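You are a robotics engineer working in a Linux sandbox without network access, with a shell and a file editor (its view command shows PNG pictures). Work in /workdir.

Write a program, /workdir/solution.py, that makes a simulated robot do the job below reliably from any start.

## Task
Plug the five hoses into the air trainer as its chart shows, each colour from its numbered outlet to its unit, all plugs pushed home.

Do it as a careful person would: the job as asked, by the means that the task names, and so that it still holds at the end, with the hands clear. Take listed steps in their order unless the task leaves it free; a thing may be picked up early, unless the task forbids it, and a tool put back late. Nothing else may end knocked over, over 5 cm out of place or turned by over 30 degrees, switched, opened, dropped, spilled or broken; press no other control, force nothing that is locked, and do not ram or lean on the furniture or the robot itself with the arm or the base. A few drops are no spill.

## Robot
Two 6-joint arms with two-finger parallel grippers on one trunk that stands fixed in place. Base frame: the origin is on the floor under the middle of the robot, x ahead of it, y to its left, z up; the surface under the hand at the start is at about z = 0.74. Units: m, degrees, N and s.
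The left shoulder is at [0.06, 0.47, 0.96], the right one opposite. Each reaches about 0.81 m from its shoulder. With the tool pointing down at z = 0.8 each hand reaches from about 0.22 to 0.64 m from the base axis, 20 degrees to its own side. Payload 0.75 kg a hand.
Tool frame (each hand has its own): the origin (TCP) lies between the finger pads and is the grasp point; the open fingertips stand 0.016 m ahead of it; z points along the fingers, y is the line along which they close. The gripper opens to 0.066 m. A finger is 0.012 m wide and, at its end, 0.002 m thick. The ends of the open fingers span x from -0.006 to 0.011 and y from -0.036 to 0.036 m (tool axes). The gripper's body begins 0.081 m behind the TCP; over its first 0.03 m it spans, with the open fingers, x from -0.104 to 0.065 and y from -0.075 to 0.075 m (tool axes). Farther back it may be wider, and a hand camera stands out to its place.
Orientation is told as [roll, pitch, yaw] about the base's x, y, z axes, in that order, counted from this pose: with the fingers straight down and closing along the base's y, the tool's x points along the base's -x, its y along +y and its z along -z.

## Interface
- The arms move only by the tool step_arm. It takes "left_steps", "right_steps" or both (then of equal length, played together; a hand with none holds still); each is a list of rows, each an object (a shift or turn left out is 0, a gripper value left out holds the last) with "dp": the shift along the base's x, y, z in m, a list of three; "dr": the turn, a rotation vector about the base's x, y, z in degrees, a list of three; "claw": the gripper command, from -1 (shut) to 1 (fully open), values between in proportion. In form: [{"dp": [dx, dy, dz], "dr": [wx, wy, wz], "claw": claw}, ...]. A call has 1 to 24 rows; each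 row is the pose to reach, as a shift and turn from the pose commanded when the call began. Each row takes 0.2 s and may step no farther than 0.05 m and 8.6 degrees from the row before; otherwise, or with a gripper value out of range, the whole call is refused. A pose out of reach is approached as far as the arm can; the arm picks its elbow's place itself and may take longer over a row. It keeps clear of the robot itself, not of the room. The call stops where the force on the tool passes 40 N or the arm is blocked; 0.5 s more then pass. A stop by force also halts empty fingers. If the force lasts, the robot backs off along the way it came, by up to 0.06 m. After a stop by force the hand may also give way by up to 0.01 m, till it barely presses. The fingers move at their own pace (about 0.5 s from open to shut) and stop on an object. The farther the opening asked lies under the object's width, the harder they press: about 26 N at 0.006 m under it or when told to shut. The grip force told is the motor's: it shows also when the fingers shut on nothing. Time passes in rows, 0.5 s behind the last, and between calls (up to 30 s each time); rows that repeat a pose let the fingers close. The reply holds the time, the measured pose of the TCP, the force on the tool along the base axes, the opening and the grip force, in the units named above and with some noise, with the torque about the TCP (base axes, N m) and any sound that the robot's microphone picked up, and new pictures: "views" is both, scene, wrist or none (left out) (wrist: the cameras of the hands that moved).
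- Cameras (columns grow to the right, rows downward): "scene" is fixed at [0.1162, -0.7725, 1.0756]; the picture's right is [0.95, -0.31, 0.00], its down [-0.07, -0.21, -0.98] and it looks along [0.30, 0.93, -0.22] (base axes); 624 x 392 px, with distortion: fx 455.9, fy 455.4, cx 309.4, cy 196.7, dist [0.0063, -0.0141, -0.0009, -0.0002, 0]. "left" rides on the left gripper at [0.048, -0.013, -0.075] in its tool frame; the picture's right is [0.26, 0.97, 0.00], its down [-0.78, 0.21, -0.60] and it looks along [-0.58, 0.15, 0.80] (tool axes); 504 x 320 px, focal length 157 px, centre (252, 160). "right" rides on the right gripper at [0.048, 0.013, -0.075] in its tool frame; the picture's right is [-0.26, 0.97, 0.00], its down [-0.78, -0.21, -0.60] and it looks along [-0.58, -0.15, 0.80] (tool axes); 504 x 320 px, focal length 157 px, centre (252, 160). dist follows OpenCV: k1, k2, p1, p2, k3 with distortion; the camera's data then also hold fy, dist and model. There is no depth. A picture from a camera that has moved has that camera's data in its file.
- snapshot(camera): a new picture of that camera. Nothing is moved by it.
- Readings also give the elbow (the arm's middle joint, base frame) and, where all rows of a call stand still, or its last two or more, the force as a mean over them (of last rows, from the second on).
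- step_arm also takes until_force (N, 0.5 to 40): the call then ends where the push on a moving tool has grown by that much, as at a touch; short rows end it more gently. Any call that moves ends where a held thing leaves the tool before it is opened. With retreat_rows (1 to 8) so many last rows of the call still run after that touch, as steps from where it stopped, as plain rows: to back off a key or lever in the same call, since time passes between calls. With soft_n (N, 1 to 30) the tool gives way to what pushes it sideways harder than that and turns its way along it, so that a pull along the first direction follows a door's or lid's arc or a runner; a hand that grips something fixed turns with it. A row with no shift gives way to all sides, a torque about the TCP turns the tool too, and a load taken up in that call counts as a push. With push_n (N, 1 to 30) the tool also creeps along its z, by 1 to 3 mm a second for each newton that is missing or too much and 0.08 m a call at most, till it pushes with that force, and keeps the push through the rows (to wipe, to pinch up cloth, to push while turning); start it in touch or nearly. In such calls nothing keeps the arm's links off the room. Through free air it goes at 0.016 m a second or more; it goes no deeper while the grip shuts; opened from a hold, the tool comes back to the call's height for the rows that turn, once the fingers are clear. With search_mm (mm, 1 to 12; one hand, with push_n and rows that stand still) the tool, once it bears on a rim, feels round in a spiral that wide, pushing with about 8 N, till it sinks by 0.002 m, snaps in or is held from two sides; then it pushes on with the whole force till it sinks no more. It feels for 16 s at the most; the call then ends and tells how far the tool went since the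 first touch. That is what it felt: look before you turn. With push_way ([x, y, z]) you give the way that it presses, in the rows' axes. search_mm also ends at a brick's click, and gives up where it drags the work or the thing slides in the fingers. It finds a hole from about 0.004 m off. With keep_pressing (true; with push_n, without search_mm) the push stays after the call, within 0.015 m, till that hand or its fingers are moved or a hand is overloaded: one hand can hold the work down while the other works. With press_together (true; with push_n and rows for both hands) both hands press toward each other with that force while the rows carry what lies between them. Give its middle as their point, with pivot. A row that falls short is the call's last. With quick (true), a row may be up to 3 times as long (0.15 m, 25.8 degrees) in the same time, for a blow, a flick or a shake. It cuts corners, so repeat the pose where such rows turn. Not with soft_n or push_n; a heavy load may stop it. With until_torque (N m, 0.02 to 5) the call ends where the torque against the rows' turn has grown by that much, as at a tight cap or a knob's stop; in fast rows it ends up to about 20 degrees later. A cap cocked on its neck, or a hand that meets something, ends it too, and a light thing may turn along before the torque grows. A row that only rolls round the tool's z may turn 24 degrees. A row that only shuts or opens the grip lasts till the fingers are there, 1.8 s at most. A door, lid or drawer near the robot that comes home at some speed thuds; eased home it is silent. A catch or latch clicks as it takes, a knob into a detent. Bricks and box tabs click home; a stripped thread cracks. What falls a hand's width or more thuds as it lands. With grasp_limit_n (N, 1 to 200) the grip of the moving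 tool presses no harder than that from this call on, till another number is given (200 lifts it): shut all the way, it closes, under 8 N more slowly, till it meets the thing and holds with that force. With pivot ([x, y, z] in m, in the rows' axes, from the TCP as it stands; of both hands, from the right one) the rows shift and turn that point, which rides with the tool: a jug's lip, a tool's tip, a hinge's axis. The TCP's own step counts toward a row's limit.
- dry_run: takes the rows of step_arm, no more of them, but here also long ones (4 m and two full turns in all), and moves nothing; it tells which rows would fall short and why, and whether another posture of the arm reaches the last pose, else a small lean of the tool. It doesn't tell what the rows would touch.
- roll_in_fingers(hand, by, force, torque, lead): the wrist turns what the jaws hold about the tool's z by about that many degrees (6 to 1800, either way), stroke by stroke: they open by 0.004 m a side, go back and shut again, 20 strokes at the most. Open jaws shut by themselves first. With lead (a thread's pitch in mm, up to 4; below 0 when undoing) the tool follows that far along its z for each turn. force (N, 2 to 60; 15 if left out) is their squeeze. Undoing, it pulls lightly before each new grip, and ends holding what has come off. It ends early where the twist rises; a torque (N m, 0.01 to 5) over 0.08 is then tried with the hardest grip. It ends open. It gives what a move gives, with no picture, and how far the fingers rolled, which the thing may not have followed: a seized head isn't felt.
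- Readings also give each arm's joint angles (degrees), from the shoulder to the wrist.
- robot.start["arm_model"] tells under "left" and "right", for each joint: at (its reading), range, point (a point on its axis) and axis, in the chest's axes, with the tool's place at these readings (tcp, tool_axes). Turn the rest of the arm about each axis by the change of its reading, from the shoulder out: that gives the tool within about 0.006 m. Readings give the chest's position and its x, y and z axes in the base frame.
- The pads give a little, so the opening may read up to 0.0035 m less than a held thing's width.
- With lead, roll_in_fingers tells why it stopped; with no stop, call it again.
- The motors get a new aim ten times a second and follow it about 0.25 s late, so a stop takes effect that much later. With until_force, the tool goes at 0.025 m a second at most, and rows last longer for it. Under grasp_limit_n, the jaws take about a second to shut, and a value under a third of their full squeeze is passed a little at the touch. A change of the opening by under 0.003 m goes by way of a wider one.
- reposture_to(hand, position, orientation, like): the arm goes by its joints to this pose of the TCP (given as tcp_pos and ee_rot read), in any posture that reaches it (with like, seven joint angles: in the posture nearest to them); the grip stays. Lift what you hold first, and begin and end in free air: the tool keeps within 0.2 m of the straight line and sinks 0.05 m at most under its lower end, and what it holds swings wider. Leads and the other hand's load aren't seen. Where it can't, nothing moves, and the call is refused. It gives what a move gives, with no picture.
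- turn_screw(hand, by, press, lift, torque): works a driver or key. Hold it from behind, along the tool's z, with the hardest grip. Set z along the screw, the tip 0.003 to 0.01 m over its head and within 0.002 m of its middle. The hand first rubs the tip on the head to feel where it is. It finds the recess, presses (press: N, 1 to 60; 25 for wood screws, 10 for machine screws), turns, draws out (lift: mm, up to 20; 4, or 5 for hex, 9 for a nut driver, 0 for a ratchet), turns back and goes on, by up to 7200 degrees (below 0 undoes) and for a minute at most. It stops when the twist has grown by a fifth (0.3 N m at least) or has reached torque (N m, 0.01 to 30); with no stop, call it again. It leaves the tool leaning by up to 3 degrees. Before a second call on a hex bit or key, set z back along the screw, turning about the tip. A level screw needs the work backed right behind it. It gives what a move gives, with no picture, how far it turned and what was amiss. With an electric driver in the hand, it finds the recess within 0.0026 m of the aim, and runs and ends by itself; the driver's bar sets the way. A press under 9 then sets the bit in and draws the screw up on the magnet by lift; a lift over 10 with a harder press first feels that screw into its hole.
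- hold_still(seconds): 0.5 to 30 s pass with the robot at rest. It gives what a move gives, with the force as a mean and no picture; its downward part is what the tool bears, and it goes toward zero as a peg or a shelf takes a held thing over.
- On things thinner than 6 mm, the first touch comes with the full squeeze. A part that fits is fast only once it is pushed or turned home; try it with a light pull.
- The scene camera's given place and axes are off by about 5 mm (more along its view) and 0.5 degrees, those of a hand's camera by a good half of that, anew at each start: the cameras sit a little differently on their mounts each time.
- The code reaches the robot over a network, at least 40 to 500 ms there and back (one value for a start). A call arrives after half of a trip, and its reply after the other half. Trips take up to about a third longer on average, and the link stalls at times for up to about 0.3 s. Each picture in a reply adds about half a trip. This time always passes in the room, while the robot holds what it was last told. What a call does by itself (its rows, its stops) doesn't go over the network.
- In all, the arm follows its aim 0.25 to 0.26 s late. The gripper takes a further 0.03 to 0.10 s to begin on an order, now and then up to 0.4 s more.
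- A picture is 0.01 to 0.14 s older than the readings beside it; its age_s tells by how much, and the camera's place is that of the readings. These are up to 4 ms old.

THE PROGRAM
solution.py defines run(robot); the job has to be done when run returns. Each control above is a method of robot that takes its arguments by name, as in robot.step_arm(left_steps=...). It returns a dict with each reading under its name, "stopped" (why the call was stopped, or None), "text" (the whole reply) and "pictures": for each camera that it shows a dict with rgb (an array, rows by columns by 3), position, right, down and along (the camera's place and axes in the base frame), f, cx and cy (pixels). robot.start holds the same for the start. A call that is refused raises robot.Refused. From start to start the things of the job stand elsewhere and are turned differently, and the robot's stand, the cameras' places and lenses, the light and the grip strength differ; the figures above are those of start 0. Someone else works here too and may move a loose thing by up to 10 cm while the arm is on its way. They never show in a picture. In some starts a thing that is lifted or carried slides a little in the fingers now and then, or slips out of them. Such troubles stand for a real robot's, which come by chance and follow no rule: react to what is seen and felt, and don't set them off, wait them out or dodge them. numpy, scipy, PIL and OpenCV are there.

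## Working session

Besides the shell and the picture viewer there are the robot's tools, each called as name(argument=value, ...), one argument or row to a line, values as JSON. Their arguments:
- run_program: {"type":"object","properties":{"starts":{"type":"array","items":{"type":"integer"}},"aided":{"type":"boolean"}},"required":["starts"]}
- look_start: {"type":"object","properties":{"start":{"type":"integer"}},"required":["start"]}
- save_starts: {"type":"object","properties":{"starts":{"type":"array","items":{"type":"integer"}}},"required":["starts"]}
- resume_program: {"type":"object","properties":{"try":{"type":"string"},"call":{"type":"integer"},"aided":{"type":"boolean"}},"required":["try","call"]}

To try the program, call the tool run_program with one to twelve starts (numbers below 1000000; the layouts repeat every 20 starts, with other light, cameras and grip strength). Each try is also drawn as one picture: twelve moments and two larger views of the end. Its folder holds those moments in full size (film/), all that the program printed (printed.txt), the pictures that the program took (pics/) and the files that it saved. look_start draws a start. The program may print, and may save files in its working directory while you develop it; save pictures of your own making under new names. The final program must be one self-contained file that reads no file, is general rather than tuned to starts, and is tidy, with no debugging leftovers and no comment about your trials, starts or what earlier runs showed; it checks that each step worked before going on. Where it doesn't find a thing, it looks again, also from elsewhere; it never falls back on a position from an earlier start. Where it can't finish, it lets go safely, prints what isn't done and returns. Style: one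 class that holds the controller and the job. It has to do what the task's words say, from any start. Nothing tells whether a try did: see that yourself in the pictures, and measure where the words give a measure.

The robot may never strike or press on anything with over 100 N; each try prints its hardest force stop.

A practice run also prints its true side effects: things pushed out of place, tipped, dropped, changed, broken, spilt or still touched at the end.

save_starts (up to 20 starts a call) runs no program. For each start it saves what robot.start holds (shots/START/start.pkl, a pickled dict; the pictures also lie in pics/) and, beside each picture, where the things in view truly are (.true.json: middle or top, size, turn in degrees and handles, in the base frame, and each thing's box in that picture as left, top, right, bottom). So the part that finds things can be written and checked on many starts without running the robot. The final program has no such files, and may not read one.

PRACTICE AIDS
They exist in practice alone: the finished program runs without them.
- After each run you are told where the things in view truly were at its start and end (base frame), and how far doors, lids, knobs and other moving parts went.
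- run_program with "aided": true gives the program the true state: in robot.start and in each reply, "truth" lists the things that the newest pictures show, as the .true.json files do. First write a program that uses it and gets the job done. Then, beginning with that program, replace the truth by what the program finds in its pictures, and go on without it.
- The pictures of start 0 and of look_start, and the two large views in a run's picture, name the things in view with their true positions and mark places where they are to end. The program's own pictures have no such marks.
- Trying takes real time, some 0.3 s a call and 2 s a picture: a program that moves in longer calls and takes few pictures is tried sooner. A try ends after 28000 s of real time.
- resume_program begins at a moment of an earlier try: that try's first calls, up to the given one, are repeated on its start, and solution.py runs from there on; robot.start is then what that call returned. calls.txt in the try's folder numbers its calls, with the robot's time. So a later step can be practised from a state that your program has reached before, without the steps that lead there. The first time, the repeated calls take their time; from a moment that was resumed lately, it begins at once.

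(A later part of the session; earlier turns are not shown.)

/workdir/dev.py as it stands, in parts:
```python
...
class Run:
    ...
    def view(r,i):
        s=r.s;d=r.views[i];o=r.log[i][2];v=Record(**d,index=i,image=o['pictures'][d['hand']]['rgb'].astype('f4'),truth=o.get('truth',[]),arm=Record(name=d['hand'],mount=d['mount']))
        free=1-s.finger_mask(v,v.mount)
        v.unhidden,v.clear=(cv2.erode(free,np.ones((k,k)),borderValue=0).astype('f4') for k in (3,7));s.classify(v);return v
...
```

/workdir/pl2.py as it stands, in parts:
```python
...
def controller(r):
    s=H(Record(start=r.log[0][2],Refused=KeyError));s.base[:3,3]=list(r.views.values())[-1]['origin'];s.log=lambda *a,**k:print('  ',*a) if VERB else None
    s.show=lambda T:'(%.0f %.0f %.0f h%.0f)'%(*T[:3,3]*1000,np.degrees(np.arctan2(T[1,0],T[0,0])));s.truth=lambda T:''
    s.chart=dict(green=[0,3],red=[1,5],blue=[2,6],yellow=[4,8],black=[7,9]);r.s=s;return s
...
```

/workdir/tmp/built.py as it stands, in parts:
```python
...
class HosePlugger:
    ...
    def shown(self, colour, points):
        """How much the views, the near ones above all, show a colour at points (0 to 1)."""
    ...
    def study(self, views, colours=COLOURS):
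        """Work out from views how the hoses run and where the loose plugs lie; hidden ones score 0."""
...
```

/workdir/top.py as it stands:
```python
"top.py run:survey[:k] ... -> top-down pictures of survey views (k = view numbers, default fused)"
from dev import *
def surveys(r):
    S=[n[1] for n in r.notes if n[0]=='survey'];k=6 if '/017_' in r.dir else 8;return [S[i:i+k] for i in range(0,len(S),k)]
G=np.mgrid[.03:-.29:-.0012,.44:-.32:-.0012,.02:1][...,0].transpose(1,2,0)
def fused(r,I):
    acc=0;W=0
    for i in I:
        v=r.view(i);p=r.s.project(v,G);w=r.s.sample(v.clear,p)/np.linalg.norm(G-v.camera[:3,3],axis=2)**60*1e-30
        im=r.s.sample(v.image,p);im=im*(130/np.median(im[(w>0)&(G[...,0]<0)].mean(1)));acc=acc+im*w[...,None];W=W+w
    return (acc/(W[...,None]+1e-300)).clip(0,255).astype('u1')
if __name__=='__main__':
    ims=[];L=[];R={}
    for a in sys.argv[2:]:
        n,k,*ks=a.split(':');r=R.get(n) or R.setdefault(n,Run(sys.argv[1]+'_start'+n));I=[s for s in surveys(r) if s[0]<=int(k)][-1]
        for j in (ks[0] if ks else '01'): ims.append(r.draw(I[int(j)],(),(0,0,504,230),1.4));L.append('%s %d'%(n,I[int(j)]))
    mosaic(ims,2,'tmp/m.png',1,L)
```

```bash
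cd /workdir && cat src/30_move.py src/35_start.py src/40_see.py src/45_plugfit.py; cat devwrap.py; cat pl2.py; cat ord.sh; cat sm.sh
```

```text
    # ------------------------------------------------------------------ moving

    def send(self, arm, commands, opening=None, **options):
        """Run one call whose rows are these commanded joint angles."""
        start = self.forward(arm, arm.joints + arm.lead)[0]
        rows = []
        for joints in commands:
            change = self.twist(start, self.forward(arm, joints)[0])
            rows.append({"dp": change[:3].tolist(), "dr": np.degrees(change[3:]).tolist()})
            if opening is not None:
                rows[-1]["claw"] = float(np.clip(2 * opening / self.FULL_OPENING - 1, -1, 1))
        reply = self.robot.step_arm(**{arm.name + "_steps": rows}, **options)
        self.note_readings(arm, reply)
        arm.lead = np.zeros(6) if reply["stopped"] else commands[-1] - arm.joints
        if "heard: pop" in reply["text"]:
            self.unchecked.update(self.plugged)
        return reply

    def stiction(self, arm, joints):
        """How far each joint's command must lead before the joint gives way."""
        reach = np.linalg.norm(self.forward(arm, joints)[0][:2, 3] - arm.points[0, :2])
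        return np.radians([0.16, 0.08 + 1.42 * reach, 0.34, 0.11, 0.09, 0.11])

    def follow(self, arm, path, opening=None, **options):
        """Go through free air along joint angles, leading each joint by its stiction."""
        commands, before, lead = [], arm.joints, arm.lead
        for joints in path:
            step = joints - before
            lead = np.where(np.abs(step) > 4e-4, np.sign(step) * self.stiction(arm, joints), lead)
            commands.append(joints + lead)
            before = joints
        commands.append(commands[-1])
        for first in range(0, len(commands), 24):
            reply = self.send(arm, commands[first:first + 24], opening, **options)
            if reply["stopped"]:
                return reply
        band = self.stiction(arm, arm.joints)
        slid = (arm.joints - (before - step)) * np.sign(step) > np.radians([0.06, 0.06, 0.12, 0.2, 0.15, 0.2])
        arm.lead = np.where(slid, lead, np.clip(arm.lead, -0.9 * band, 0.9 * band))
        return reply

    def trim(self, arm, goal, point, slack, tries=6):
        """Creep until a point that rides with the tool is within slack (x, y, z) of its goal."""
        for _ in range(tries):
            tool = self.tool(arm)
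            miss = np.r_[self.carry(goal, point) - self.carry(tool, point), self.twist(tool, goal)[3:]]
            if np.linalg.norm(miss[:3] / slack) < 1:
                return True
            jacobian = self.jacobian_at(arm, arm.joints, tool[:3, :3] @ point)
            if np.linalg.norm(miss[:3]) < 0.003:
                jacobian[:, 1] = 0
            weights = 1 / np.r_[slack, np.full(3, 0.06)]
            step = np.linalg.lstsq(np.vstack([jacobian * weights[:, None], np.eye(6) / 0.05]),
                                   np.r_[miss * weights, np.zeros(6)], rcond=None)[0]
            self.follow(arm, [arm.joints + 0.85 * step])
        return False

    def jacobian_at(self, arm, joints, offset):
        """The Jacobian, in the trainer's axes, of a point at this offset from the TCP."""
        jacobian = np.kron(np.eye(2), self.base[:3, :3]) @ self.forward(arm, joints)[1]
        jacobian[:3] += np.cross(jacobian[3:].T, offset).T
        return jacobian

    def bear(self, arm, goal, force, **options):
        """In contact: make for a pose so that the fingertips would push there with this force."""
        joints = self.joints_for(arm, goal, arm.joints)
        if joints is None:
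            raise RuntimeError(f"the {arm.name} hand can't reach its goal")
        torques = self.jacobian_at(arm, joints, 0.013 * goal[:3, 2])[:3].T @ force
        start = arm.joints + arm.lead
        end = (joints + torques / self.STIFFNESS
               + self.stiction(arm, joints) * np.clip((joints - arm.joints) / 0.001, -1, 1))
        count = 2 + int(np.abs(end - start).max() / 0.02)
        return self.send(arm, list(np.linspace(start, end, count + 1)[1:]) + [end] * 2, **options)

    def move(self, arm, goal, opening=None, pace=0.03, **options):
        """Take the tool along a straight line to a pose."""
        start, first = self.tool(arm), arm.joints
        last = self.posture_for(arm, goal)
        if last is None:
            raise RuntimeError(f"the {arm.name} hand can't reach its goal")
        count = 1 + int(max(np.linalg.norm(goal[:3, 3] - start[:3, 3]) / pace, np.linalg.norm(last - first) / 0.09,
                            np.linalg.norm(self.twist(start, goal)[3:]) / 0.08))
        path = []
        for share in np.arange(1, count) / count:
            share -= 0.04 * np.sin(2 * np.pi * share)
            blend = first + share * (last - first)
            pose = self.frame(self.tool(arm, blend)[:3, :3], start[:3, 3] + share * (goal - start)[:3, 3])
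            joints = self.joints_for(arm, pose, blend, 1)
            path.append(blend if joints is None else joints)
        stopped = self.follow(arm, path + [last], opening, **options)["stopped"]
        if stopped:
            raise RuntimeError(f"the {arm.name} hand was stopped: {stopped}")

    def set_opening(self, arm, opening, **options):
        return self.send(arm, [arm.joints + arm.lead] * 2, opening, **options)

    @classmethod
    def attitude(cls, tilt, heading=0.0, lean=0.0):
        """Tool axes with the fingers tilted forward, leaning sideways and headed (degrees)."""
        return Rotation.from_euler("yxz", [-tilt, lean, heading], degrees=True).as_matrix() @ cls.TOOL_DOWN


    # ------------------------------------------------------------ getting ready

    def station(self, arm, x, y, z, tilt, heading=0.0, nearest=0.05):
        """A pose in the trainer's frame, kept on the arm's own side of the robot."""
        y = self.base[1, 3] + arm.side * max(arm.side * (y - self.base[1, 3]), nearest)
        return self.frame(self.attitude(tilt, heading), [x, y, z])

    def park(self, arm):
        """Take a hand out of the other one's way."""
        pose = self.station(arm, -0.15, 0.04 + 0.28 * arm.side, 0.23, -2, -55 * arm.side, 0.29)
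        self.move(arm, pose, self.FULL_OPENING, 0.035)

    def within_reach(self, arm, pose):
        """The pose itself or, if the arm can't take it, the first on the way to an easy one."""
        easy = self.station(arm, -0.15, np.clip(pose[1, 3], -0.25, 0.3), 0.16, 10, nearest=0.15)
        poses = (self.nudged(pose, share * self.twist(pose, easy)) for share in np.arange(0, 1, 0.05))
        return next((near for near in poses if self.strain(arm, near) < 6), easy)

    def look_at(self, arm, target, offset, tilt):
        """A view from about this offset, turned so that the target shows between the open fingers."""
        target = np.add(target, [0, -0.18 * arm.side * np.linalg.norm(offset), 0])
        place = self.station(arm, *(target + offset), tilt, nearest=0.02)[:3, 3]
        heading = np.degrees(np.arctan2(target[1] - place[1], max(target[0] - place[0], 0.05)))
        pose = self.frame(self.attitude(tilt, np.clip(heading, -40, 40)), place)
        self.move(arm, self.within_reach(arm, pose), self.FULL_OPENING)
        return self.look(arm)

    def check_camera(self, arm):
        """Hold the fingers up against the room and calibrate the hand's camera on them."""
        for heading, height in ((15, 1.15), (30, 1.2), (0, 1.22)):
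            place = self.carry(self.base, [0.4, 0.4 * arm.side, height])
            self.move(arm, self.frame(self.attitude(55, heading * arm.side), place), 0.02, pace=0.035)
            views = [self.photograph(arm)]
            self.set_opening(arm, self.FULL_OPENING)
            if self.calibrate_mount(arm, views + [self.photograph(arm)]):
                return
        raise RuntimeError(f"the {arm.name} camera doesn't show its fingers")

    def find_trainer(self, arm):
        """Look ahead for the trainer and tie the robot's base to it."""
        spread = np.diag([0.03, 0.07, 0.006, 0.04, 0.04, 0.04]) ** 2
        for aside, shift in ((0.05, 0.0), (0.1, 0.1), (0.2, -0.1), (0.0, 0.2), (0.3, -0.2)):
            self.move(arm, self.frame(self.attitude(30), self.carry(self.base, [0.36, aside * arm.side, 0.97])))
            view = self.photograph(arm)
            tool = self.nudged(self.tool(arm), np.array([0, shift, 0]))
            fit = self.fit_trainer(view, tool, spread, self.search_trainer(view, tool, spread))
            if fit and fit.matched > 250 and fit.share > 0.6:
                wrist = [0, 0, -0.2]
                self.base[:3, 3] += (self.carry(self.nudged(tool, fit.change), wrist)
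                                     - self.carry(self.tool(arm), wrist))
                self.locate(view)
                return
        raise RuntimeError("the trainer wasn't found")

    def study_trainer(self, arm, shift):
        """Views of the chart and of the units' labels on this arm's side."""
        views = [self.look_at(arm, [self.CHART_X, y, 0.21], np.add(offset, shift), tilt) for y, offset, tilt in (
            (0.03, [-0.22, 0, 0.09], 30), (-0.097, [-0.22, 0, 0.07], 30), (0.07 * arm.side - 0.03, [-0.19, 0, 0], 35))]
        views += [self.look_at(arm, [0, y, 0.078], np.add([-0.05, 0, 0.022], shift), 20)
                  for y in sorted(self.SOCKET_Y[list(self.UNITS)], key=abs) if y * arm.side > 0]
        self.park(arm)
        return [view for view in views if view.located]

    def flatten(self, views, x, y, z, width, height):
        """An upright picture, a pixel to the millimetre, of a patch that faces the robot."""
        rows, columns = np.mgrid[height / 2:-height / 2:-0.001, width / 2:-width / 2:-0.001]
        points = np.dstack([np.full_like(rows, x), y + columns, z + rows])

        def worth(view):
            pixels = self.project(view, points)
            size = cv2.contourArea(pixels[[0, 0, -1, -1], [0, -1, -1, 0]].astype(np.float32))
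            return size * self.sample(view.clear, pixels).mean() ** 100

        view = max((view for view in views if view.camera[2, 3] > 0.2 or x < self.CHART_X), key=worth)
        return self.sample(view.image, self.project(view, points))

    def word_shape(self, patch):
        """The ink of a word, cropped and scaled so that two prints of it look alike."""
        grey = patch.mean(2)
        ink = np.clip(1 - grey / (ndimage.grey_closing(grey, size=(3, 15)) + 1), 0, 1)
        rows, columns = (np.flatnonzero(sums >= 0.35 * np.percentile(sums, 90)) for sums in (ink.sum(1), ink.sum(0)))
        word = cv2.resize(ink[rows[0]:rows[-1] + 1, columns[0]:columns[-1] + 1], (48, 12),
                          interpolation=cv2.INTER_AREA)
        word = cv2.GaussianBlur(word, (0, 0), 0.8)
        return self.unit((word - word.mean(1, keepdims=True)).ravel())

    def read_chart(self, views):
        """Each colour's two sockets from left to right; None if the chart isn't read for sure."""
        labels = [self.word_shape(self.flatten(views, 0, self.SOCKET_Y[unit], 0.078, 0.058, 0.014))
                  for unit in self.UNITS]
        words, bars = [], []
        for z in self.CHART_ROWS_Z:
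            words.append(self.word_shape(self.flatten(views, self.CHART_X, -0.097, z + 0.0045, 0.142, 0.033)))
            bar = self.flatten(views, self.CHART_X, 0.04, z, 0.04, 0.03) + 3
            red, green, blue = np.log(np.median(bar[14:17], (0, 1)) / np.percentile(bar, 90, (0, 1)))
            bars.append(np.array([red - green, blue - green]) + self.MATERIALS["steel"][0][:2])
        hoses = np.array([self.MATERIALS[colour][0][:2] for colour in self.COLOURS])
        colours = np.linalg.norm(np.array(bars)[:, None] - hoses, axis=2).argmin(1)
        alike = np.array(words) @ np.array(labels).T
        units = linear_sum_assignment(alike, maximize=True)[1]
        self.log("chart", colours, np.array(bars).ravel(), units, alike.max(1), np.sort(alike, 1)[:, -2])
        if len(set(colours)) < 5 or np.sum((units == alike.argmax(1)) & (alike.max(1) > 0.45)) < 4:
            return None
        return {self.COLOURS[colour]: sorted((outlet, self.UNITS[unit]))
                for colour, outlet, unit in zip(colours, self.OUTLETS, units)}

    def get_ready(self):
        """Calibrate both cameras, find the trainer and read its chart."""
        for arm in self.arms:
            self.check_camera(arm)
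        self.find_trainer(self.arms[0])
        for shift in ([0, 0, 0], [-0.025, 0.01, 0.01], [0.01, -0.01, 0.02]):
            views = [view for arm in self.arms for view in self.study_trainer(arm, shift)]
            self.chart = len(views) > 7 and self.read_chart(views)
            if self.chart:
                return
        raise RuntimeError("the chart couldn't be read")

    # ------------------------------------------------------------ finding plugs

    def classify(self, view):
        """Give a view, for each material, how much each pixel looks like it."""
        pixels = self.project(view, np.mgrid[-0.28:-0.02:0.01, -0.28:0.42:0.01, 0:1].reshape(3, -1).T)
        seen = self.sample(view.clear, pixels) > 0.99
        table = np.median(self.sample(view.image, pixels[seen]), 0) if seen.any() else view.image.mean((0, 1))
        logs = np.log((cv2.GaussianBlur(view.image, (0, 0), 0.6) + 3) / (table + 3))
        tones = np.dstack([logs[..., 0] - logs[..., 1], logs[..., 2] - logs[..., 1], logs.mean(2)])
        view.shows = {name: (view.unhidden / (1 + (((tones - middle) / span) ** 2).sum(2) ** 3)).astype(np.float32)
                      for name, (middle, span) in self.MATERIALS.items()}
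        grey = np.where(view.unhidden > 0, np.clip(200 + 60 * tones[..., 2], 0, 255), 200).astype(np.float32)
        view.shows["black"] *= np.clip((cv2.medianBlur(grey.astype(np.uint8), 45) - grey - 3) / 12, 0, 1)
        for colour in self.COLOURS:
            view.shows[colour] = cv2.morphologyEx(view.shows[colour], cv2.MORPH_CLOSE, None)
        view.shows["hose"] = np.max([view.shows[colour] for colour in self.COLOURS], 0)
        view.covers = {colour: cv2.dilate(view.shows["hose"] - view.shows[colour], None) * (1 - view.shows[colour])
                       for colour in self.COLOURS}

    def likeness(self, view, colour, centres, axes):
        """How much a view looks like a plug of this colour at each centre and axis (0 to 1)."""
        sights = self.unit(view.camera[:3, 3] - centres)
        across = self.unit(np.cross(sights, axes))
        slant = (sights * axes).sum(1)
        slant = np.clip(slant / np.sqrt(1.01 - slant ** 2), -1.2, 1.2)[:, None, None]

        def share(image, spots, shift=0.0):
            along, aside = np.array(spots).T[..., None] / 1000
            points = centres[:, None] + (along + shift) * axes[:, None] + aside * across[:, None]
            return self.sample(image, self.project(view, points)).mean(1)

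        own, brass, steel = (view.shows[name] for name in (colour, "brass", "steel"))
        cover = view.covers[colour]
        rear, front = -0.003 * np.maximum(slant, 0), -0.003 * np.minimum(slant, 0)
        spots = [(x, y) for x in (-9, -3, 3, 9) for y in (-5, 0, 5)]
        body = share(own, spots) / np.maximum(1 - 0.8 * share(cover, spots), 0.5)
        ferrule = share(np.maximum(brass, 0.5 * np.maximum(steel, cover)),
                        [(x, y) for x in (-16, -19) for y in (-2, 0, 2)], rear)
        pin = share(np.maximum(steel, 0.5 * cover), [(17, 0), (20, 0), (22, 0)], front)
        around = (share(own, [(x, y) for x in (-7, 0, 7) for y in (-11, 11)])
                  + share(own, [(17, y) for y in (-6, 0, 6)], 2 * front)
                  + share(own, [(-17, y) for y in (-6, 0, 6)], rear)) / 3
        return body * (0.3 + 0.45 * ferrule + 0.25 * pin) * (1 - 0.7 * around)

    @staticmethod
    def direction(heading, rise):
        return np.stack([np.cos(heading) * np.cos(rise), np.sin(heading) * np.cos(rise), np.sin(rise)], -1)

    @classmethod
    def plug_pose(cls, centre, axis):
        """A plug's pose with its y level."""
        side = cls.unit(np.cross([0, 0, 1], axis))
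        return cls.frame(np.c_[axis, side, np.cross(axis, side)], centre)
    # ------------------------------------------------------- a plug's exact pose

    def plug_outlines(self, view, camera, pose):
        """The rim points of each of a plug's cylinders in a picture."""
        angles = np.linspace(0, 2 * np.pi, 20, endpoint=False)
        return [self.project(view, self.carry(pose, np.vstack(
            [np.c_[np.full(20, x), radius * np.cos(angles), radius * np.sin(angles)] for x in ends])), camera)
            for *ends, radius in self.PLUG]

    def plug_layers(self, view, camera, pose, pixels):
        """The share of each pixel that shows each cylinder and, last, the background."""
        outlines = self.plug_outlines(view, camera, pose)
        eye = (camera[:3, 3] - pose[:3, 3]) @ pose[:3, 0]
        layers = np.ones((len(outlines) + 1, *pixels.shape[:-1]))
        for part in np.argsort(np.maximum(self.PLUG[:, 0] - eye, eye - self.PLUG[:, 1])):
            layers[part] = layers[-1] * (0.5 - 0.5 * np.tanh(self.hull_distance(pixels, outlines[part]) / 0.8))
            layers[-1] -= layers[part]
        return layers

    def plug_evidence(self, view, camera, pose):
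        """Normal equations that draw a plug's outlines onto the colour edges near them."""
        corners = np.vstack(self.plug_outlines(view, camera, pose))
        left, top = np.maximum(corners.min(0) - 6, 0).astype(int)
        right, bottom = np.minimum(corners.max(0) + 7, view.image.shape[1::-1]).astype(int)
        if right < left + 8 or bottom < top + 8 or (right - left) * (bottom - top) > 30000:
            return np.zeros((6, 6)), np.zeros(6)
        pixels = np.stack(np.meshgrid(np.arange(left, right), np.arange(top, bottom)), -1).astype(float)
        image = view.image[top:bottom, left:right]
        image = (image - 0.5 * image.mean(2, keepdims=True)) / (image.mean() + 10)
        layers, slope = self.slopes(lambda change: self.plug_layers(
            view, camera, pose @ self.nudged(np.eye(4), change), pixels), np.zeros(6), 1e-5)
        cores = [layer[..., None] ** 4 + 1e-12 for layer in layers]
        colours = np.array([cv2.GaussianBlur(image * core, (0, 0), 1.3)
                            / cv2.GaussianBlur(core, (0, 0), 1.3)[..., None] for core in cores])
        miss = image - (colours * layers[..., None]).sum(0)
        slope = np.einsum("lyxc,lyxp->yxcp", colours, slope)
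        trust = view.unhidden[top:bottom, left:right] * (layers[0] < 0.03) / (1 + (miss ** 2).sum(2) / 0.25 ** 2)
        weighted = (slope * trust[..., None, None]).reshape(-1, 6).T / 0.25 ** 2
        return weighted @ slope.reshape(-1, 6), weighted @ miss.ravel()

    def fit_plug(self, sights, expected, spread, rounds=10):
        """A plug's pose from (view, camera) pairs; the spread round the expected pose is in its own axes."""
        pose, precision = expected, np.diag(np.array(spread) ** -2.0)
        for _ in range(rounds):
            evidence = [self.plug_evidence(view, camera, pose) for view, camera in sights]
            information = sum(item[0] for item in evidence) + precision
            pull = sum(item[1] for item in evidence) + precision @ self.twist(np.eye(4), np.linalg.inv(pose) @ expected)
            change = np.linalg.solve(information, pull)
            pose = pose @ self.nudged(np.eye(4), 1.6 * change)
            if np.abs(change * [1, 1, 1, 0, 0.02, 0.02]).max() < 2e-5:
                break
        return pose


# ---- development only
import pickle as _pickle, traceback as _tb, time as _time
class _Logged:
    def __init__(s, robot):
        s._r = robot; s.start = robot.start; s.Refused = robot.Refused; s.log = [0]; s.out = open('calls.pkl', 'wb'); _pickle.dump(('start', {}, robot.start), s.out); s.last = robot.start; s.notes = []; s.truth = []; s.t = 0; s.views = {}; s.troubles = 0; s.takes = []
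    def __getattr__(s, name):
        def call(**k):
            o = getattr(s._r, name)(**k); s.log.append(0); _pickle.dump((name, k, o), s.out); s.last = o; s.t = o.get('t', s.t)
            if o.get('pictures'): s.truth = o.get('truth', [])
            x = [l for l in o['text'].split('\n') if l.startswith('heard') and l != 'heard: snap']
            if x: print(len(s.log) - 1, x, file=_F)
            return o
        return call
_F = None
def _log(self, *a, view=None, pose=None, views=None, plugs=None):
    r = self.robot; print(len(r.log) - 1, *a, file=_F, flush=True)
    if a[0] in ('TROUBLE',): r.troubles += 1
    if a[0] == 'TAKE':
        r.takes.append(len(self.plugged))
        if r.takes[-9:].count(r.takes[-1]) == 9: raise KeyError('dev stop')
    if view is not None: r.notes.append((a[0], view.index, [pose]))
    for v in views or []: r.notes.append((a[0], v.index, [p.pose for p in plugs]))
def _show(self, T):
    return '(%.1f %.1f %.1f h%.0f p%.0f)' % (*T[:3, 3] * 1000, np.degrees(np.arctan2(T[1, 0], T[0, 0])), np.degrees(np.arcsin(T[2, 0])))
def _origin(self):
    b = self.base[:3, 3]; return np.array([round(b[0] / .05) * .05, round((b[1] - .003) / .05) * .05 + .003, -.74])
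def _truth(self, T):
    P = [t for t in self.robot.truth if 'plug' in t['name']]
    if not P: return ''
    t = min(P, key=lambda t: np.linalg.norm(_origin(self) + t['centre'] - T[:3, 3]))
    return 'true(%.1f %.1f %.1f h%.0f p%.0f)' % (*(_origin(self) + t['centre'] - .002 * T[:3, 0]) * 1000, t['yaw'] + 90, t['tilt'] - 90)
_photo = HosePlugger.photograph
def _photograph(self, arm):
    v = _photo(self, arm); v.index = len(self.robot.log) - 1; return v
_loc = HosePlugger.locate
def _locate(self, v):
    _loc(self, v)
    self.robot.views[v.index] = dict(hand=v.arm.name, focal=v.focal, centre=v.centre, opening=v.opening, camera=v.camera, tool=v.tool, mount=v.arm.mount, located=v.located, origin=_origin(self), plugged=dict(self.plugged))
    if not v.located: _log(self, 'not located')
    return v
HosePlugger.log = _log; HosePlugger.show = _show; HosePlugger.truth = _truth; HosePlugger.photograph = _photograph; HosePlugger.locate = _locate
def run(robot):
    global _F
    np.set_printoptions(precision=2, suppress=True, linewidth=200)
    _F = open('dev.txt', 'w'); r = _Logged(robot); t0 = _time.time(); s = HosePlugger(r)
    try:
        s.run()
    except Exception:
        print(_tb.format_exc()); print(_tb.format_exc(), file=_F)
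    finally:
        print('plugged', len(s.plugged), 'troubles', getattr(r, 'troubles', 0) if 'troubles' in vars(r) else 0, 'real %.0f cpu %.0f mem %d' % (_time.time() - t0, _time.process_time(), __import__('resource').getrusage(0).ru_maxrss / 1024))
        _F.close(); r.out.close(); _pickle.dump((None, r.notes, r.views), open('log.pkl', 'wb'))
"pl2.py RUN start:call[:views] -> study + choose offline, overlay"
from det2 import *
def controller(r):
    s=H(Record(start=r.log[0][2],Refused=KeyError));s.base[:3,3]=list(r.views.values())[-1]['origin'];s.log=lambda *a,**k:print('  ',*a) if VERB else None
    s.show=lambda T:'(%.0f %.0f %.0f h%.0f)'%(*T[:3,3]*1000,np.degrees(np.arctan2(T[1,0],T[0,0])));s.truth=lambda T:''
    s.chart=dict(green=[0,3],red=[1,5],blue=[2,6],yellow=[4,8],black=[7,9]);r.s=s;return s
VERB=os.environ.get('V')
def drawgrip(r,v,im,g,S=1.4):
    s=r.s;im=np.ascontiguousarray(im[::-1,::-1]);f=lambda p:tuple(np.clip((s.project(v,np.array([p]))[0]+.5)*S,-9999,9999).astype(int))
    for sg in(-1,1): cv2.line(im,f(s.carry(g.pose,[-.003,sg*g.opening/2,.012])),f(s.carry(g.pose,[.009,sg*g.opening/2,.012])),(255,128,0),2)
    if g.pull is not None: cv2.arrowedLine(im,f(s.carry(g.pose,s.PINCH)),f(s.carry(g.pose,s.PINCH)+g.pull[:3]),(255,128,0),2)
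    return np.ascontiguousarray(im[::-1,::-1])
if __name__=='__main__':
  np.set_printoptions(precision=2);ims=[];L=[];R={}
  for a in sys.argv[2:]:
    n,k,ks=(a+':').split(':')[:3]
    if n not in R: R={n:Run(sys.argv[1]+'_start'+n)};controller(R[n])
    r=R[n];s=r.s;I=[x for x in surveys(r) if x[0]<=int(k)][-1];V=[r.view(i) for i in I];s.plugged=V[0].plugged
    t0=time.time();s.study(V);t1=time.time();g=s.choose()
    print(a,'%.1fs %.1fs'%(t1-t0,time.time()-t1),g and (g.plug.colour,g.plug.socket,g.arm.name,'cost %.1f'%g.cost,getattr(g,'socket','tug'),s.show(g.plug.pose),g.pull is not None and g.pull[[0,1,5]]))
    for j in ks:
        im=overlay(r,V[int(j)],s.plugs,{c:h[:,:3] for c,h in s.hoses.items()});ims.append(drawgrip(r,V[int(j)],im,g) if g else im);L.append('%s %d'%(n,I[int(j)]))
  if ims: mosaic(ims,2,'tmp/m.png',1,L)
(python pl4.py 020_start1 020_start4 020_start8 020_start10 020_start11 020_start15 020_start16 020_start17 020_start18 020_start19 > tmp/a.txt 2>&1 & sleep 2; python pl4.py 019_start2 019_start5 019_start6 019_start7 019_start9 019_start12 019_start13 019_start14 017_start0 017_start3 > tmp/b.txt 2>&1; wait); cat tmp/a.txt tmp/b.txt | cut -c10-
#!/bin/sh
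# sm.sh RUN : one-line story per try
for d in /workdir/runs/$1*; do echo "$(basename $d): $(grep -E 'TAKE|TROUBLE|PUSH AGAIN|EMPTY|seek|Error|heard|not located| lay ' $d/dev.txt | sed -E 's/^([0-9]+) TAKE (\w+) ([0-9]) ([0-9]) .*/\2\3/; s/^([0-9]+) TAKE (\w+) ([0-9]) (\w+) .*/\1:\2\3-\4/; s/^[0-9]+ lay .*/lay/; s/(0\.0[0-9]{3})[0-9]+/\1/' | tr '\n' ';')"; done
```

```bash
cd /workdir && sh sm.sh 022 | cut -c1-420
```

```text
022_start40: black9;black7;blue2;blue6;yellow8;yellow4;green0;green3;red5;522:red1-tug;553:red1-tug;red1;
022_start42: black9;black7;132 PUSH AGAIN 7 0.0130;yellow8;yellow4;blue6;blue2;green3;378 not located;432:green0-tug;green0;466 not located;red5;red1;603 PUSH AGAIN 0 0.0124;627 PUSH AGAIN 2 0.0127;
022_start43: black9;black7;yellow8;yellow4;blue6;blue2;green3;green0;470:red5-None;lay;red1;558:red5-None;lay;592:red5-tug;625:red5-None;lay;659:red5-tug;691:red5-tug;723:red5-None;lay;red5;lay;837 seat 5 red EMPTY 0.01;853:red5-None;lay;891:red5-None;    self.log("TAKE", grip.plug.colour, grip.plug.socket, getattr(grip, "socket", "tug"), grip.arm.name);    if r.takes[-9:].count(r.takes[-1]) == 9: raise KeyError('dev
022_start44: black9;black7;yellow8;yellow4;green3;green0;blue6;blue2;red5;red1;
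022_start50: black9;black7;blue6;blue2;yellow4;yellow8;347 PUSH AGAIN 8 0.0094;green3;green0;red5;red1;
022_start51: black9;black7;yellow8;yellow4;blue6;blue2;green3;432:green0-tug;463:green0-tug;493:green0-tug;526:green0-tug;557:green0-tug;green0;red5;red1;739 PUSH AGAIN 2 0.0123;
022_start53: yellow8;yellow4;111 TROUBLE something lies under the fingertips;yellow4;black7;193 not located;black9;lay;black9;green3;green0;411 PUSH AGAIN 0 0.0130;blue2;blue6;red5;red1;646 PUSH AGAIN 0 0.0129;
022_start54: black9;black7;yellow8;yellow4;blue6;blue2;red5;396 PUSH AGAIN 5 0.0130;red1;438 not located;green3;488 not located;553:green0-tug;566 TROUBLE the fingers stand 0.0000 m apart and have no proper hold;585:green0-tug;595 TROUBLE the fingers stand 0.0000 m apart and have no proper hold;614:green0-tug;623 TROUBLE the fingers stand 0.0000 m apart and have no proper hold;642:green0-tug;652 TROUBLE the fingers s
022_start57: yellow8;yellow4;162 not located;167 seek black [-0.23 -0.33  0.  ];green3;green0;269 not located;274 seek black [-0.21 -0.33  0.  ];black9;322:black7-tug;black7;402 not located;blue2;blue6;511 not located;red5;562 not located;red1;
022_start58: 
```

```bash
cd /workdir && grep -nE "TAKE|survey|lay|face|doubt|  red" runs/022_start43/dev.txt | cut -c1-170 | tail -60
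```

```text
22:103 survey {9: 'black'} 9
24:103 TAKE black 7 7 right
42:154 survey {9: 'black', 7: 'black'} 8
44:154 TAKE yellow 8 8 right
62:204 survey {9: 'black', 7: 'black', 8: 'yellow'} 7
64:204 TAKE yellow 4 4 right
82:259 survey {9: 'black', 7: 'black', 8: 'yellow', 4: 'yellow'} 6
84:259 TAKE blue 6 6 right
101:312 survey {9: 'black', 7: 'black', 8: 'yellow', 4: 'yellow', 6: 'blue'} 5
103:312 TAKE blue 2 2 right
119:368 survey {9: 'black', 7: 'black', 8: 'yellow', 4: 'yellow', 6: 'blue', 2: 'blue'} 4
121:368 TAKE green 3 3 right
139:421 survey {9: 'black', 7: 'black', 8: 'yellow', 4: 'yellow', 6: 'blue', 2: 'blue', 3: 'green'} 3
141:421 TAKE green 0 0 left
158:470 survey {9: 'black', 7: 'black', 8: 'yellow', 4: 'yellow', 6: 'blue', 2: 'blue', 3: 'green', 0: 'green'} 2
159:470   red 5 (-147.4 268.1 7.6 h-3 p-1) score 0.91 drawback 0.0 snag 0 left t26 o0.030 sNone cost 4.0
160:470 TAKE red 5 None left
167:485 lay (-180.0 71.4 11.5 h-29 p0)
168:506 survey {9: 'black', 7: 'black', 8: 'yellow', 4: 'yellow', 6: 'blue', 2: 'blue', 3: 'green', 0: 'green'} 2
169:506   red 1 (-177.8 76.4 8.1 h-26 p4) score 0.85 drawback 0.0 snag 0 left t33 o0.030 s1 cost 0.3
170:506 TAKE red 1 1 left
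188:558 survey {9: 'black', 7: 'black', 8: 'yellow', 4: 'yellow', 6: 'blue', 2: 'blue', 3: 'green', 0: 'green', 1: 'red'} 1
189:558   red 5 (-72.7 321.1 9.1 h28 p2) score 0.81 drawback -12.0 snag 0 left t26 o0.025 sNone cost 5.1
190:558 TAKE red 5 None left
197:571 lay (-180.0 71.4 11.5 h-27 p-0)
198:592 survey {9: 'black', 7: 'black', 8: 'yellow', 4: 'yellow', 6: 'blue', 2: 'blue', 3: 'green', 0: 'green', 1: 'red'} 1
200:592   red 5 (-77.7 213.9 9.2 h-106 p8) score 0.70 drawback -12.0 snag 9 left t10 o0.021 sNone cost 13.2
202:592 TAKE red 5 tug left
207:625 survey {9: 'black', 7: 'black', 8: 'yellow', 4: 'yellow', 6: 'blue', 2: 'blue', 3: 'green', 0: 'green', 1: 'red'} 1
208:625   red 5 (-105.6 254.4 9.0 h-78 p8) score 0.67 drawback -12.0 snag 0 left t20 o0.021 sNone cost 9.1
209:625 TAKE red 5 None left
216:637 lay (-180.0 71.4 11.5 h-27 p0)
217:659   doubt red (-97.6 242.3 9.5 h-104 p7) 0.47 fit 0.59 free 0.59 [-0.07  0.29  0.01]
218:659 survey {9: 'black', 7: 'black', 8: 'yellow', 4: 'yellow', 6: 'blue', 2: 'blue', 3: 'green', 0: 'green', 1: 'red'} 1
220:659   red 5 (-97.6 242.3 9.5 h-104 p7) score 0.47 drawback -12.0 snag 1 left t-20 o0.021 sNone cost 7.8
222:659 TAKE red 5 tug left
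223:662   doubt red (-95.8 240.6 10.1 h-97 p-12) 0.47 fit 0.58 free 0.62 [-0.09  0.27  0.01]
228:691 survey {9: 'black', 7: 'black', 8: 'yellow', 4: 'yellow', 6: 'blue', 2: 'blue', 3: 'green', 0: 'green', 1: 'red'} 1
230:691   red 5 (-96.5 253.2 10.2 h-54 p3) score 0.64 drawback -12.0 snag 1 left t33 o0.030 sNone cost 7.2
232:691 TAKE red 5 tug left
237:723 survey {9: 'black', 7: 'black', 8: 'yellow', 4: 'yellow', 6: 'blue', 2: 'blue', 3: 'green', 0: 'green', 1: 'red'} 1
239:723   red 5 (-73.4 237.1 10.3 h-75 p-5) score 0.65 drawback -12.0 snag 3 left t10 o0.030 sNone cost 5.2
241:723 TAKE red 5 None left
248:737 lay (-200.0 71.4 11.5 h-27 p-0)
249:758 survey {9: 'black', 7: 'black', 8: 'yellow', 4: 'yellow', 6: 'blue', 2: 'blue', 3: 'green', 0: 'green', 1: 'red'} 1
251:758   red 5 (-127.8 184.6 29.8 h72 p-4) score 0.74 drawback -12.0 snag 13 right t26 o0.030 s5 cost 0.8
252:758 TAKE red 5 5 right
267:791 face 0.0139 (-25.2 2.1 48.4 h-0 p-0) (-25.1 1.2 45.9 h0 p3) true(-26.0 -0.0 43.9 h0 p-6)
275:808 face 0.0139 (-25.2 1.0 47.5 h-0 p-0) (-25.2 0.8 47.6 h-1 p0) true(-26.0 0.0 45.0 h0 p-10)
283:825 face 0.0139 (-25.2 2.0 47.5 h-0 p-0) (-25.3 1.1 47.7 h-3 p0) true(-26.0 1.1 45.0 h1 p-10)
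284:828 lay (-200.0 56.4 11.5 h-29 p0)
286:853   doubt red (-214.4 114.7 35.7 h-87 p34) 0.51 fit 0.51 free 0.56 [-0.21  0.13  0.  ]
287:853 survey {9: 'black', 7: 'black', 8: 'yellow', 4: 'yellow', 6: 'blue', 2: 'blue', 3: 'green', 0: 'green', 1: 'red'} 1
289:853   red 5 (-214.4 114.7 35.7 h-87 p34) score 0.51 drawback -12.0 snag 20 left t26 o0.030 sNone cost 4.3
290:853 TAKE red 5 None left
297:869 lay (-180.0 91.4 11.5 h-23 p0)
298:891 survey {9: 'black', 7: 'black', 8: 'yellow', 4: 'yellow', 6: 'blue', 2: 'blue', 3: 'green', 0: 'green', 1: 'red'} 1
300:891   red 5 (-211.8 118.6 36.1 h-85 p38) score 0.58 drawback -12.0 snag 20 left t20 o0.030 sNone cost 4.6
301:891 TAKE red 5 None left
313:    self.log("TAKE", grip.plug.colour, grip.plug.socket, getattr(grip, "socket", "tug"), grip.arm.name)
```

```bash
cd /workdir && V=1 python pl2.py 022 43:470:01 43:506:0145 2>&1 | cut -c1-200; cat det2.py; cat pl4.py
```

```text
     red 5 (-147 268 8 h-3) score 0.91 drawback 0.0 snag 0 left t26 o0.030 sNone cost 4.0
43:470:01 3.7s 0.2s ('red', 5, 'left', 'cost 4.0', None, '(-147 268 8 h-3)', False)
     red 1 (-178 76 8 h-26) score 0.85 drawback 0.0 snag 0 left t33 o0.030 s1 cost 0.3
43:506:0145 3.4s 0.1s ('red', 1, 'left', 'cost 0.3', 1, '(-178 76 8 h-26)', False)
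from top import *
import time
def truths(r,I):
    P=[]
    for i in I:
        o=r.views[i]['origin']
        for t in r.log[i][2].get('truth',[]):
            c=o+t['centre']
            if 'plug' in t['name'] and all(np.linalg.norm(c-q[1])>.004 for q in P) and not (c[0]>-.014 and abs(c[2]-.048)<.003): P.append((t['name'].split()[0],c,t['yaw']+90,t['tilt']-90))
    return P
COL=dict(red=(255,120,120),green=(0,255,0),blue=(0,255,255),yellow=(255,255,255),black=(255,0,255))
def overlay(r,v,plugs,hoses,S=1.4):
    im=np.ascontiguousarray(r.draw(v.index,[p.pose for p in plugs],(0,0,504,230),S)[::-1,::-1])
    for c,h in hoses.items():
        for q in (r.s.project(v,h)+.5)*S-.5:
            if abs(q).max()<2000: cv2.circle(im,(int(q[0]*16),int(q[1]*16)),20,COL[c],-1,cv2.LINE_AA,4)
    return np.ascontiguousarray(im[::-1,::-1])

def analyse(r,I):
    s=r.s;V=[r.view(i) for i in I];s.plugged=V[0].plugged;sp=s.carve(V);plugs=[];ends={}
    for c in s.COLOURS:
        known=[s.socket_pose(k) for k,x in s.plugged.items() if x==c]
        while len(known)<2:
            p,sc=s.spot_plug(V,c,sp[c],known);known.append(p);plugs.append(Record(colour=c,pose=p,score=sc))
        ends[c]=known
    return V,sp,plugs,ends
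if __name__=='__main__':
  for n in sys.argv[1:]:
    r=Run(n);s=r.s;seen=set();D=[]
    for I in surveys(r):
        V,sp,plugs,ends=analyse(r,I);T=truths(r,I);out=[]
        for p in plugs:
            d=min([np.linalg.norm(p.pose[:3,3]+.002*p.pose[:3,0]-t[1]) for t in T if t[0]==p.colour],default=1)*1000;D.append((d,p.score))
            key=(p.colour,*(p.pose[:2,3]*40).round(),d>5)
            if (d>5 or p.score<.4) and key not in seen: seen.add(key);out.append('%s %.2f d%.0f %s'%(p.colour,p.score,d,(p.pose[:3,3]*1000).round().astype(int)))
        if out: print(n[4:],I[0],'; '.join(out))
    print(n,len(D),np.percentile(D,[10,50,90],axis=0).T.round(2).ravel())
"order the planner would take from the first survey (no physics)"
from pl2 import *
for d in sys.argv[1:]:
    r=Run(d);s=controller(r);s.study([r.view(i) for i in surveys(r)[0]]);out=[]
    while s.plugs:
        g=s.choose()
        if not g: out.append('None');break
        c=g.plug.colour;out.append('%s%d%s(%.0f+%.0f)'%(c,g.plug.socket,'T' if g.pull is not None else 'r' if g.socket is None else '',[d for d,p in zip(s.drawbacks(),s.plugs) if p is g.plug][0],g.cost));s.plugs=[p for p in s.plugs if p.colour!=c];l,q=s.SOCKET_Y[s.chart[c]];K=np.array([[-.034,l],[-.055,l-.005],[-.14,.45*l+.55*q],[-.14,q+.03],[-.06,q],[-.034,q]]);u=np.linspace(0,5,46);s.hoses[c]=np.c_[np.interp(u,range(6),K[:,0]),np.interp(u,range(6),K[:,1]),np.interp(u,range(6),[.048,.046,.025,.025,.046,.048])];s.plugged.update({k:c for k in s.chart[c]})
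    print(d,' '.join(out))
```

View /workdir/tmp/m.png

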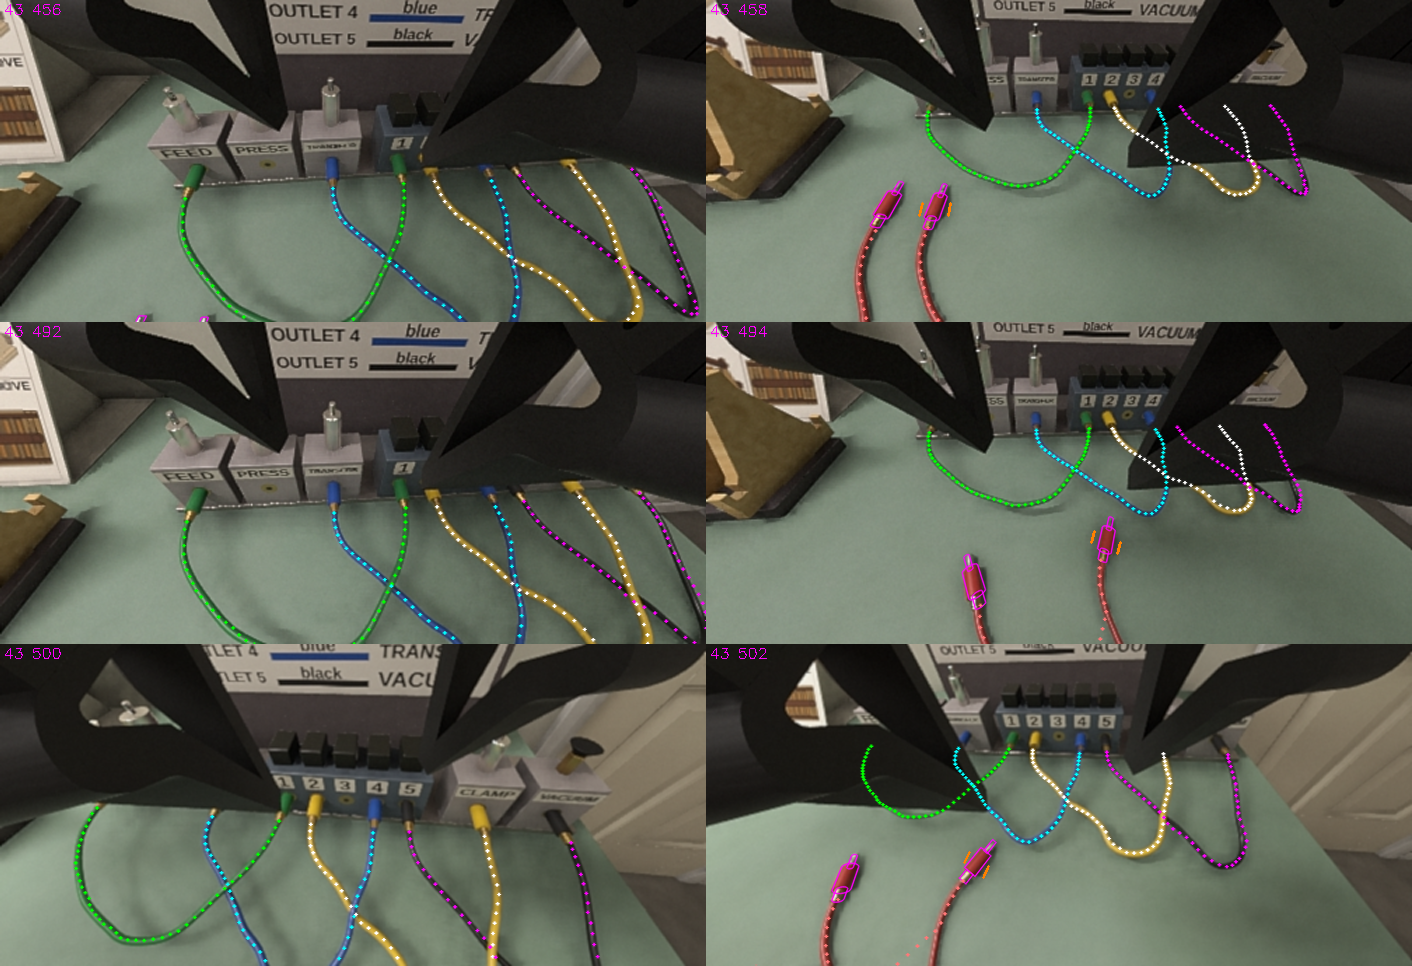

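```bash
cd /workdir && cat > sh1.py <<'E'
from pl2 import *
np.set_printoptions(precision=2,linewidth=220,suppress=True)
R={}
for a in sys.argv[2:]:
    n,k,c=a.split(':')
    if n not in R: R={n:Run(sys.argv[1]+'_start'+n)};controller(R[n])
    r=R[n];s=r.s;I=[x for x in surveys(r) if x[0]<=int(k)][-1];V=[r.view(i) for i in I];s.plugged=V[0].plugged
    s.study(V)
    for col in (c.split(',') if c else s.COLOURS):
        h=s.hoses[col];print(a,col,len(h),''.join('%d'%min(9,int(10*v)) for v in s.shown(col,h)))
E
python sh1.py 022 43:506: 54:553: 54:585:green 42:432:green 51:432:green 57:322:; grep -h " face " runs/02[0-2]*/dev.txt runs/019*/dev.txt | cut -c1-150
```

```text
43:506: red 51 077777765551145555555654555552450000000000525777873
43:506: green 47 58888877777888878778778888888888888878888888882
43:506: blue 46 0755556665641666667776456787877666415666666787
43:506: yellow 48 232122224433202456552011146767556456655444445652
43:506: black 47 17556545656554102443524244455535544666644677870
54:553: red 43 6888888888888888753332122233554446853568888
54:553: green 46 4747646678878888855888887228888885555043444475
54:553: blue 46 2752323346077788887889888777788777758877787787
54:553: yellow 48 221111222121112433443452355667644446666554355674
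54:553: black 46 2754555544555402456575556665656555655555546557
54:585:green green 50 47565578888888848888878860888855555504433232222670
42:432:green green 46 5999889988789889988888877525898887788887888775
51:432:green green 47 38888877776778877766545467777778777878878766541
57:322: red 47 58877766766777787666666666655566888887776776768
57:322: green 47 78888888888888888888878877777775025777877777885
57:322: blue 47 04666655565555667778885354555556600668889888850
57:322: yellow 48 232223232223455566644321246642113323345554433432
57:322: black 47 17655355555676767882444553443444655445555555550
234 face 0.0137 (-25.2 -37.4 51.7 h0 p-1) (-24.0 -37.8 48.1 h1 p20) true(-24.9 -37.0 49.3 h3 p18)
329 face 0.0136 (-25.2 69.0 47.8 h0 p-0) (-25.0 69.0 47.8 h-0 p0) true(-26.0 69.0 48.0 h0 p0)
438 face 0.0134 (-25.2 -0.8 50.2 h-0 p-0) (-25.0 -0.7 49.5 h1 p-0) true(-26.0 -1.0 51.0 h-1 p1)
511 face 0.0134 (-25.2 229.2 44.9 h0 p-0) (-25.3 229.6 44.0 h3 p-1) true(-26.0 229.9 44.0 h3 p-2)
281 face 0.0133 (-25.2 -151.3 48.7 h0 p0) (-25.2 -151.2 49.0 h-0 p-2) true(-17.0 -152.0 45.1 h0 p8)
301 face 0.0133 (-25.2 -151.0 47.8 h-0 p-0) (-25.2 -151.1 47.5 h-1 p0) true(-18.0 -152.0 44.0 h0 p10)
317 face 0.0133 (-25.2 -151.0 47.8 h-1 p-0) (-25.2 -151.0 47.8 h-1 p-0) true(-18.0 -152.0 44.0 h0 p9)
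419 face 0.0136 (-25.2 69.2 49.0 h0 p0) (-25.1 69.2 48.1 h1 p2) true(-26.0 69.0 48.9 h1 p1)
736 face 0.0136 (-25.2 226.0 47.1 h0 p-0) (-25.4 224.7 47.9 h-4 p10) true(-26.0 227.1 41.6 h-1 p-3)
791 face 0.0139 (-25.2 2.1 48.4 h-0 p-0) (-25.1 1.2 45.9 h0 p3) true(-26.0 -0.0 43.9 h0 p-6)
808 face 0.0139 (-25.2 1.0 47.5 h-0 p-0) (-25.2 0.8 47.6 h-1 p0) true(-26.0 0.0 45.0 h0 p-10)
825 face 0.0139 (-25.2 2.0 47.5 h-0 p-0) (-25.3 1.1 47.7 h-3 p0) true(-26.0 1.1 45.0 h1 p-10)
447 face 0.0137 (-25.2 152.5 45.8 h-0 p-1) (-25.1 152.8 44.5 h-0 p1) true(-26.0 153.0 45.0 h1 p0)
283 face 0.0136 (-25.2 -35.9 46.1 h-0 p-0) (-25.2 -35.8 45.3 h1 p-1) true(-26.0 -36.0 46.0 h-1 p-1)
514 face 0.0135 (-25.2 72.9 44.7 h1 p-0) (-25.0 72.9 45.1 h1 p-1) true(-26.0 73.0 46.0 h181 p0)
190 face 0.0136 (-24.8 -2.4 49.9 h0 p-0) [-1.07  0.12  0.56] (-25.5 -2.5 50.2 h-0 p-0) true(-26.0 -2.0 51.0 h-1 p-1)
626 face 0.0136 (-22.1 -71.9 48.4 h1 p0) [-4.    0.47  2.16] (-24.3 -71.6 49.3 h1 p0) true(-22.0 -72.0 48.0 h0 p0)
637 face 0.0136 (-24.8 -70.8 49.2 h-0 p-0) [-4.    0.55  2.21] (-24.6 -70.8 49.3 h-1 p-0) true(-23.0 -71.0 48.0 h-2 p-1)
652 face 0.0136 (-26.2 -70.8 48.0 h-0 p-0) [-3.52  0.46  1.9 ] (-25.5 -71.1 47.7 h-0 p2) true(-24.0 -71.0 46.9 h-1 p1)
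395 face 0.0136 (-31.7 39.7 47.0 h-0 p-1) [ 6.   -0.92 -4.08] (-26.7 38.3 42.3 h-1 p3) true(-26.0 40.0 47.9 h4 p-5)
410 face 0.0136 (-22.6 33.6 48.1 h-0 p-0) [-2.07  0.3   1.58] (-25.5 34.1 49.3 h1 p-1) true(-22.0 35.0 52.0 h8 p-10)
664 face 0.0133 (-30.2 223.2 46.5 h0 p-0) [ 3.85  0.56 -1.85] (-25.5 223.6 44.9 h1 p-3) true(-26.0 224.0 45.1 h2 p-1)
```

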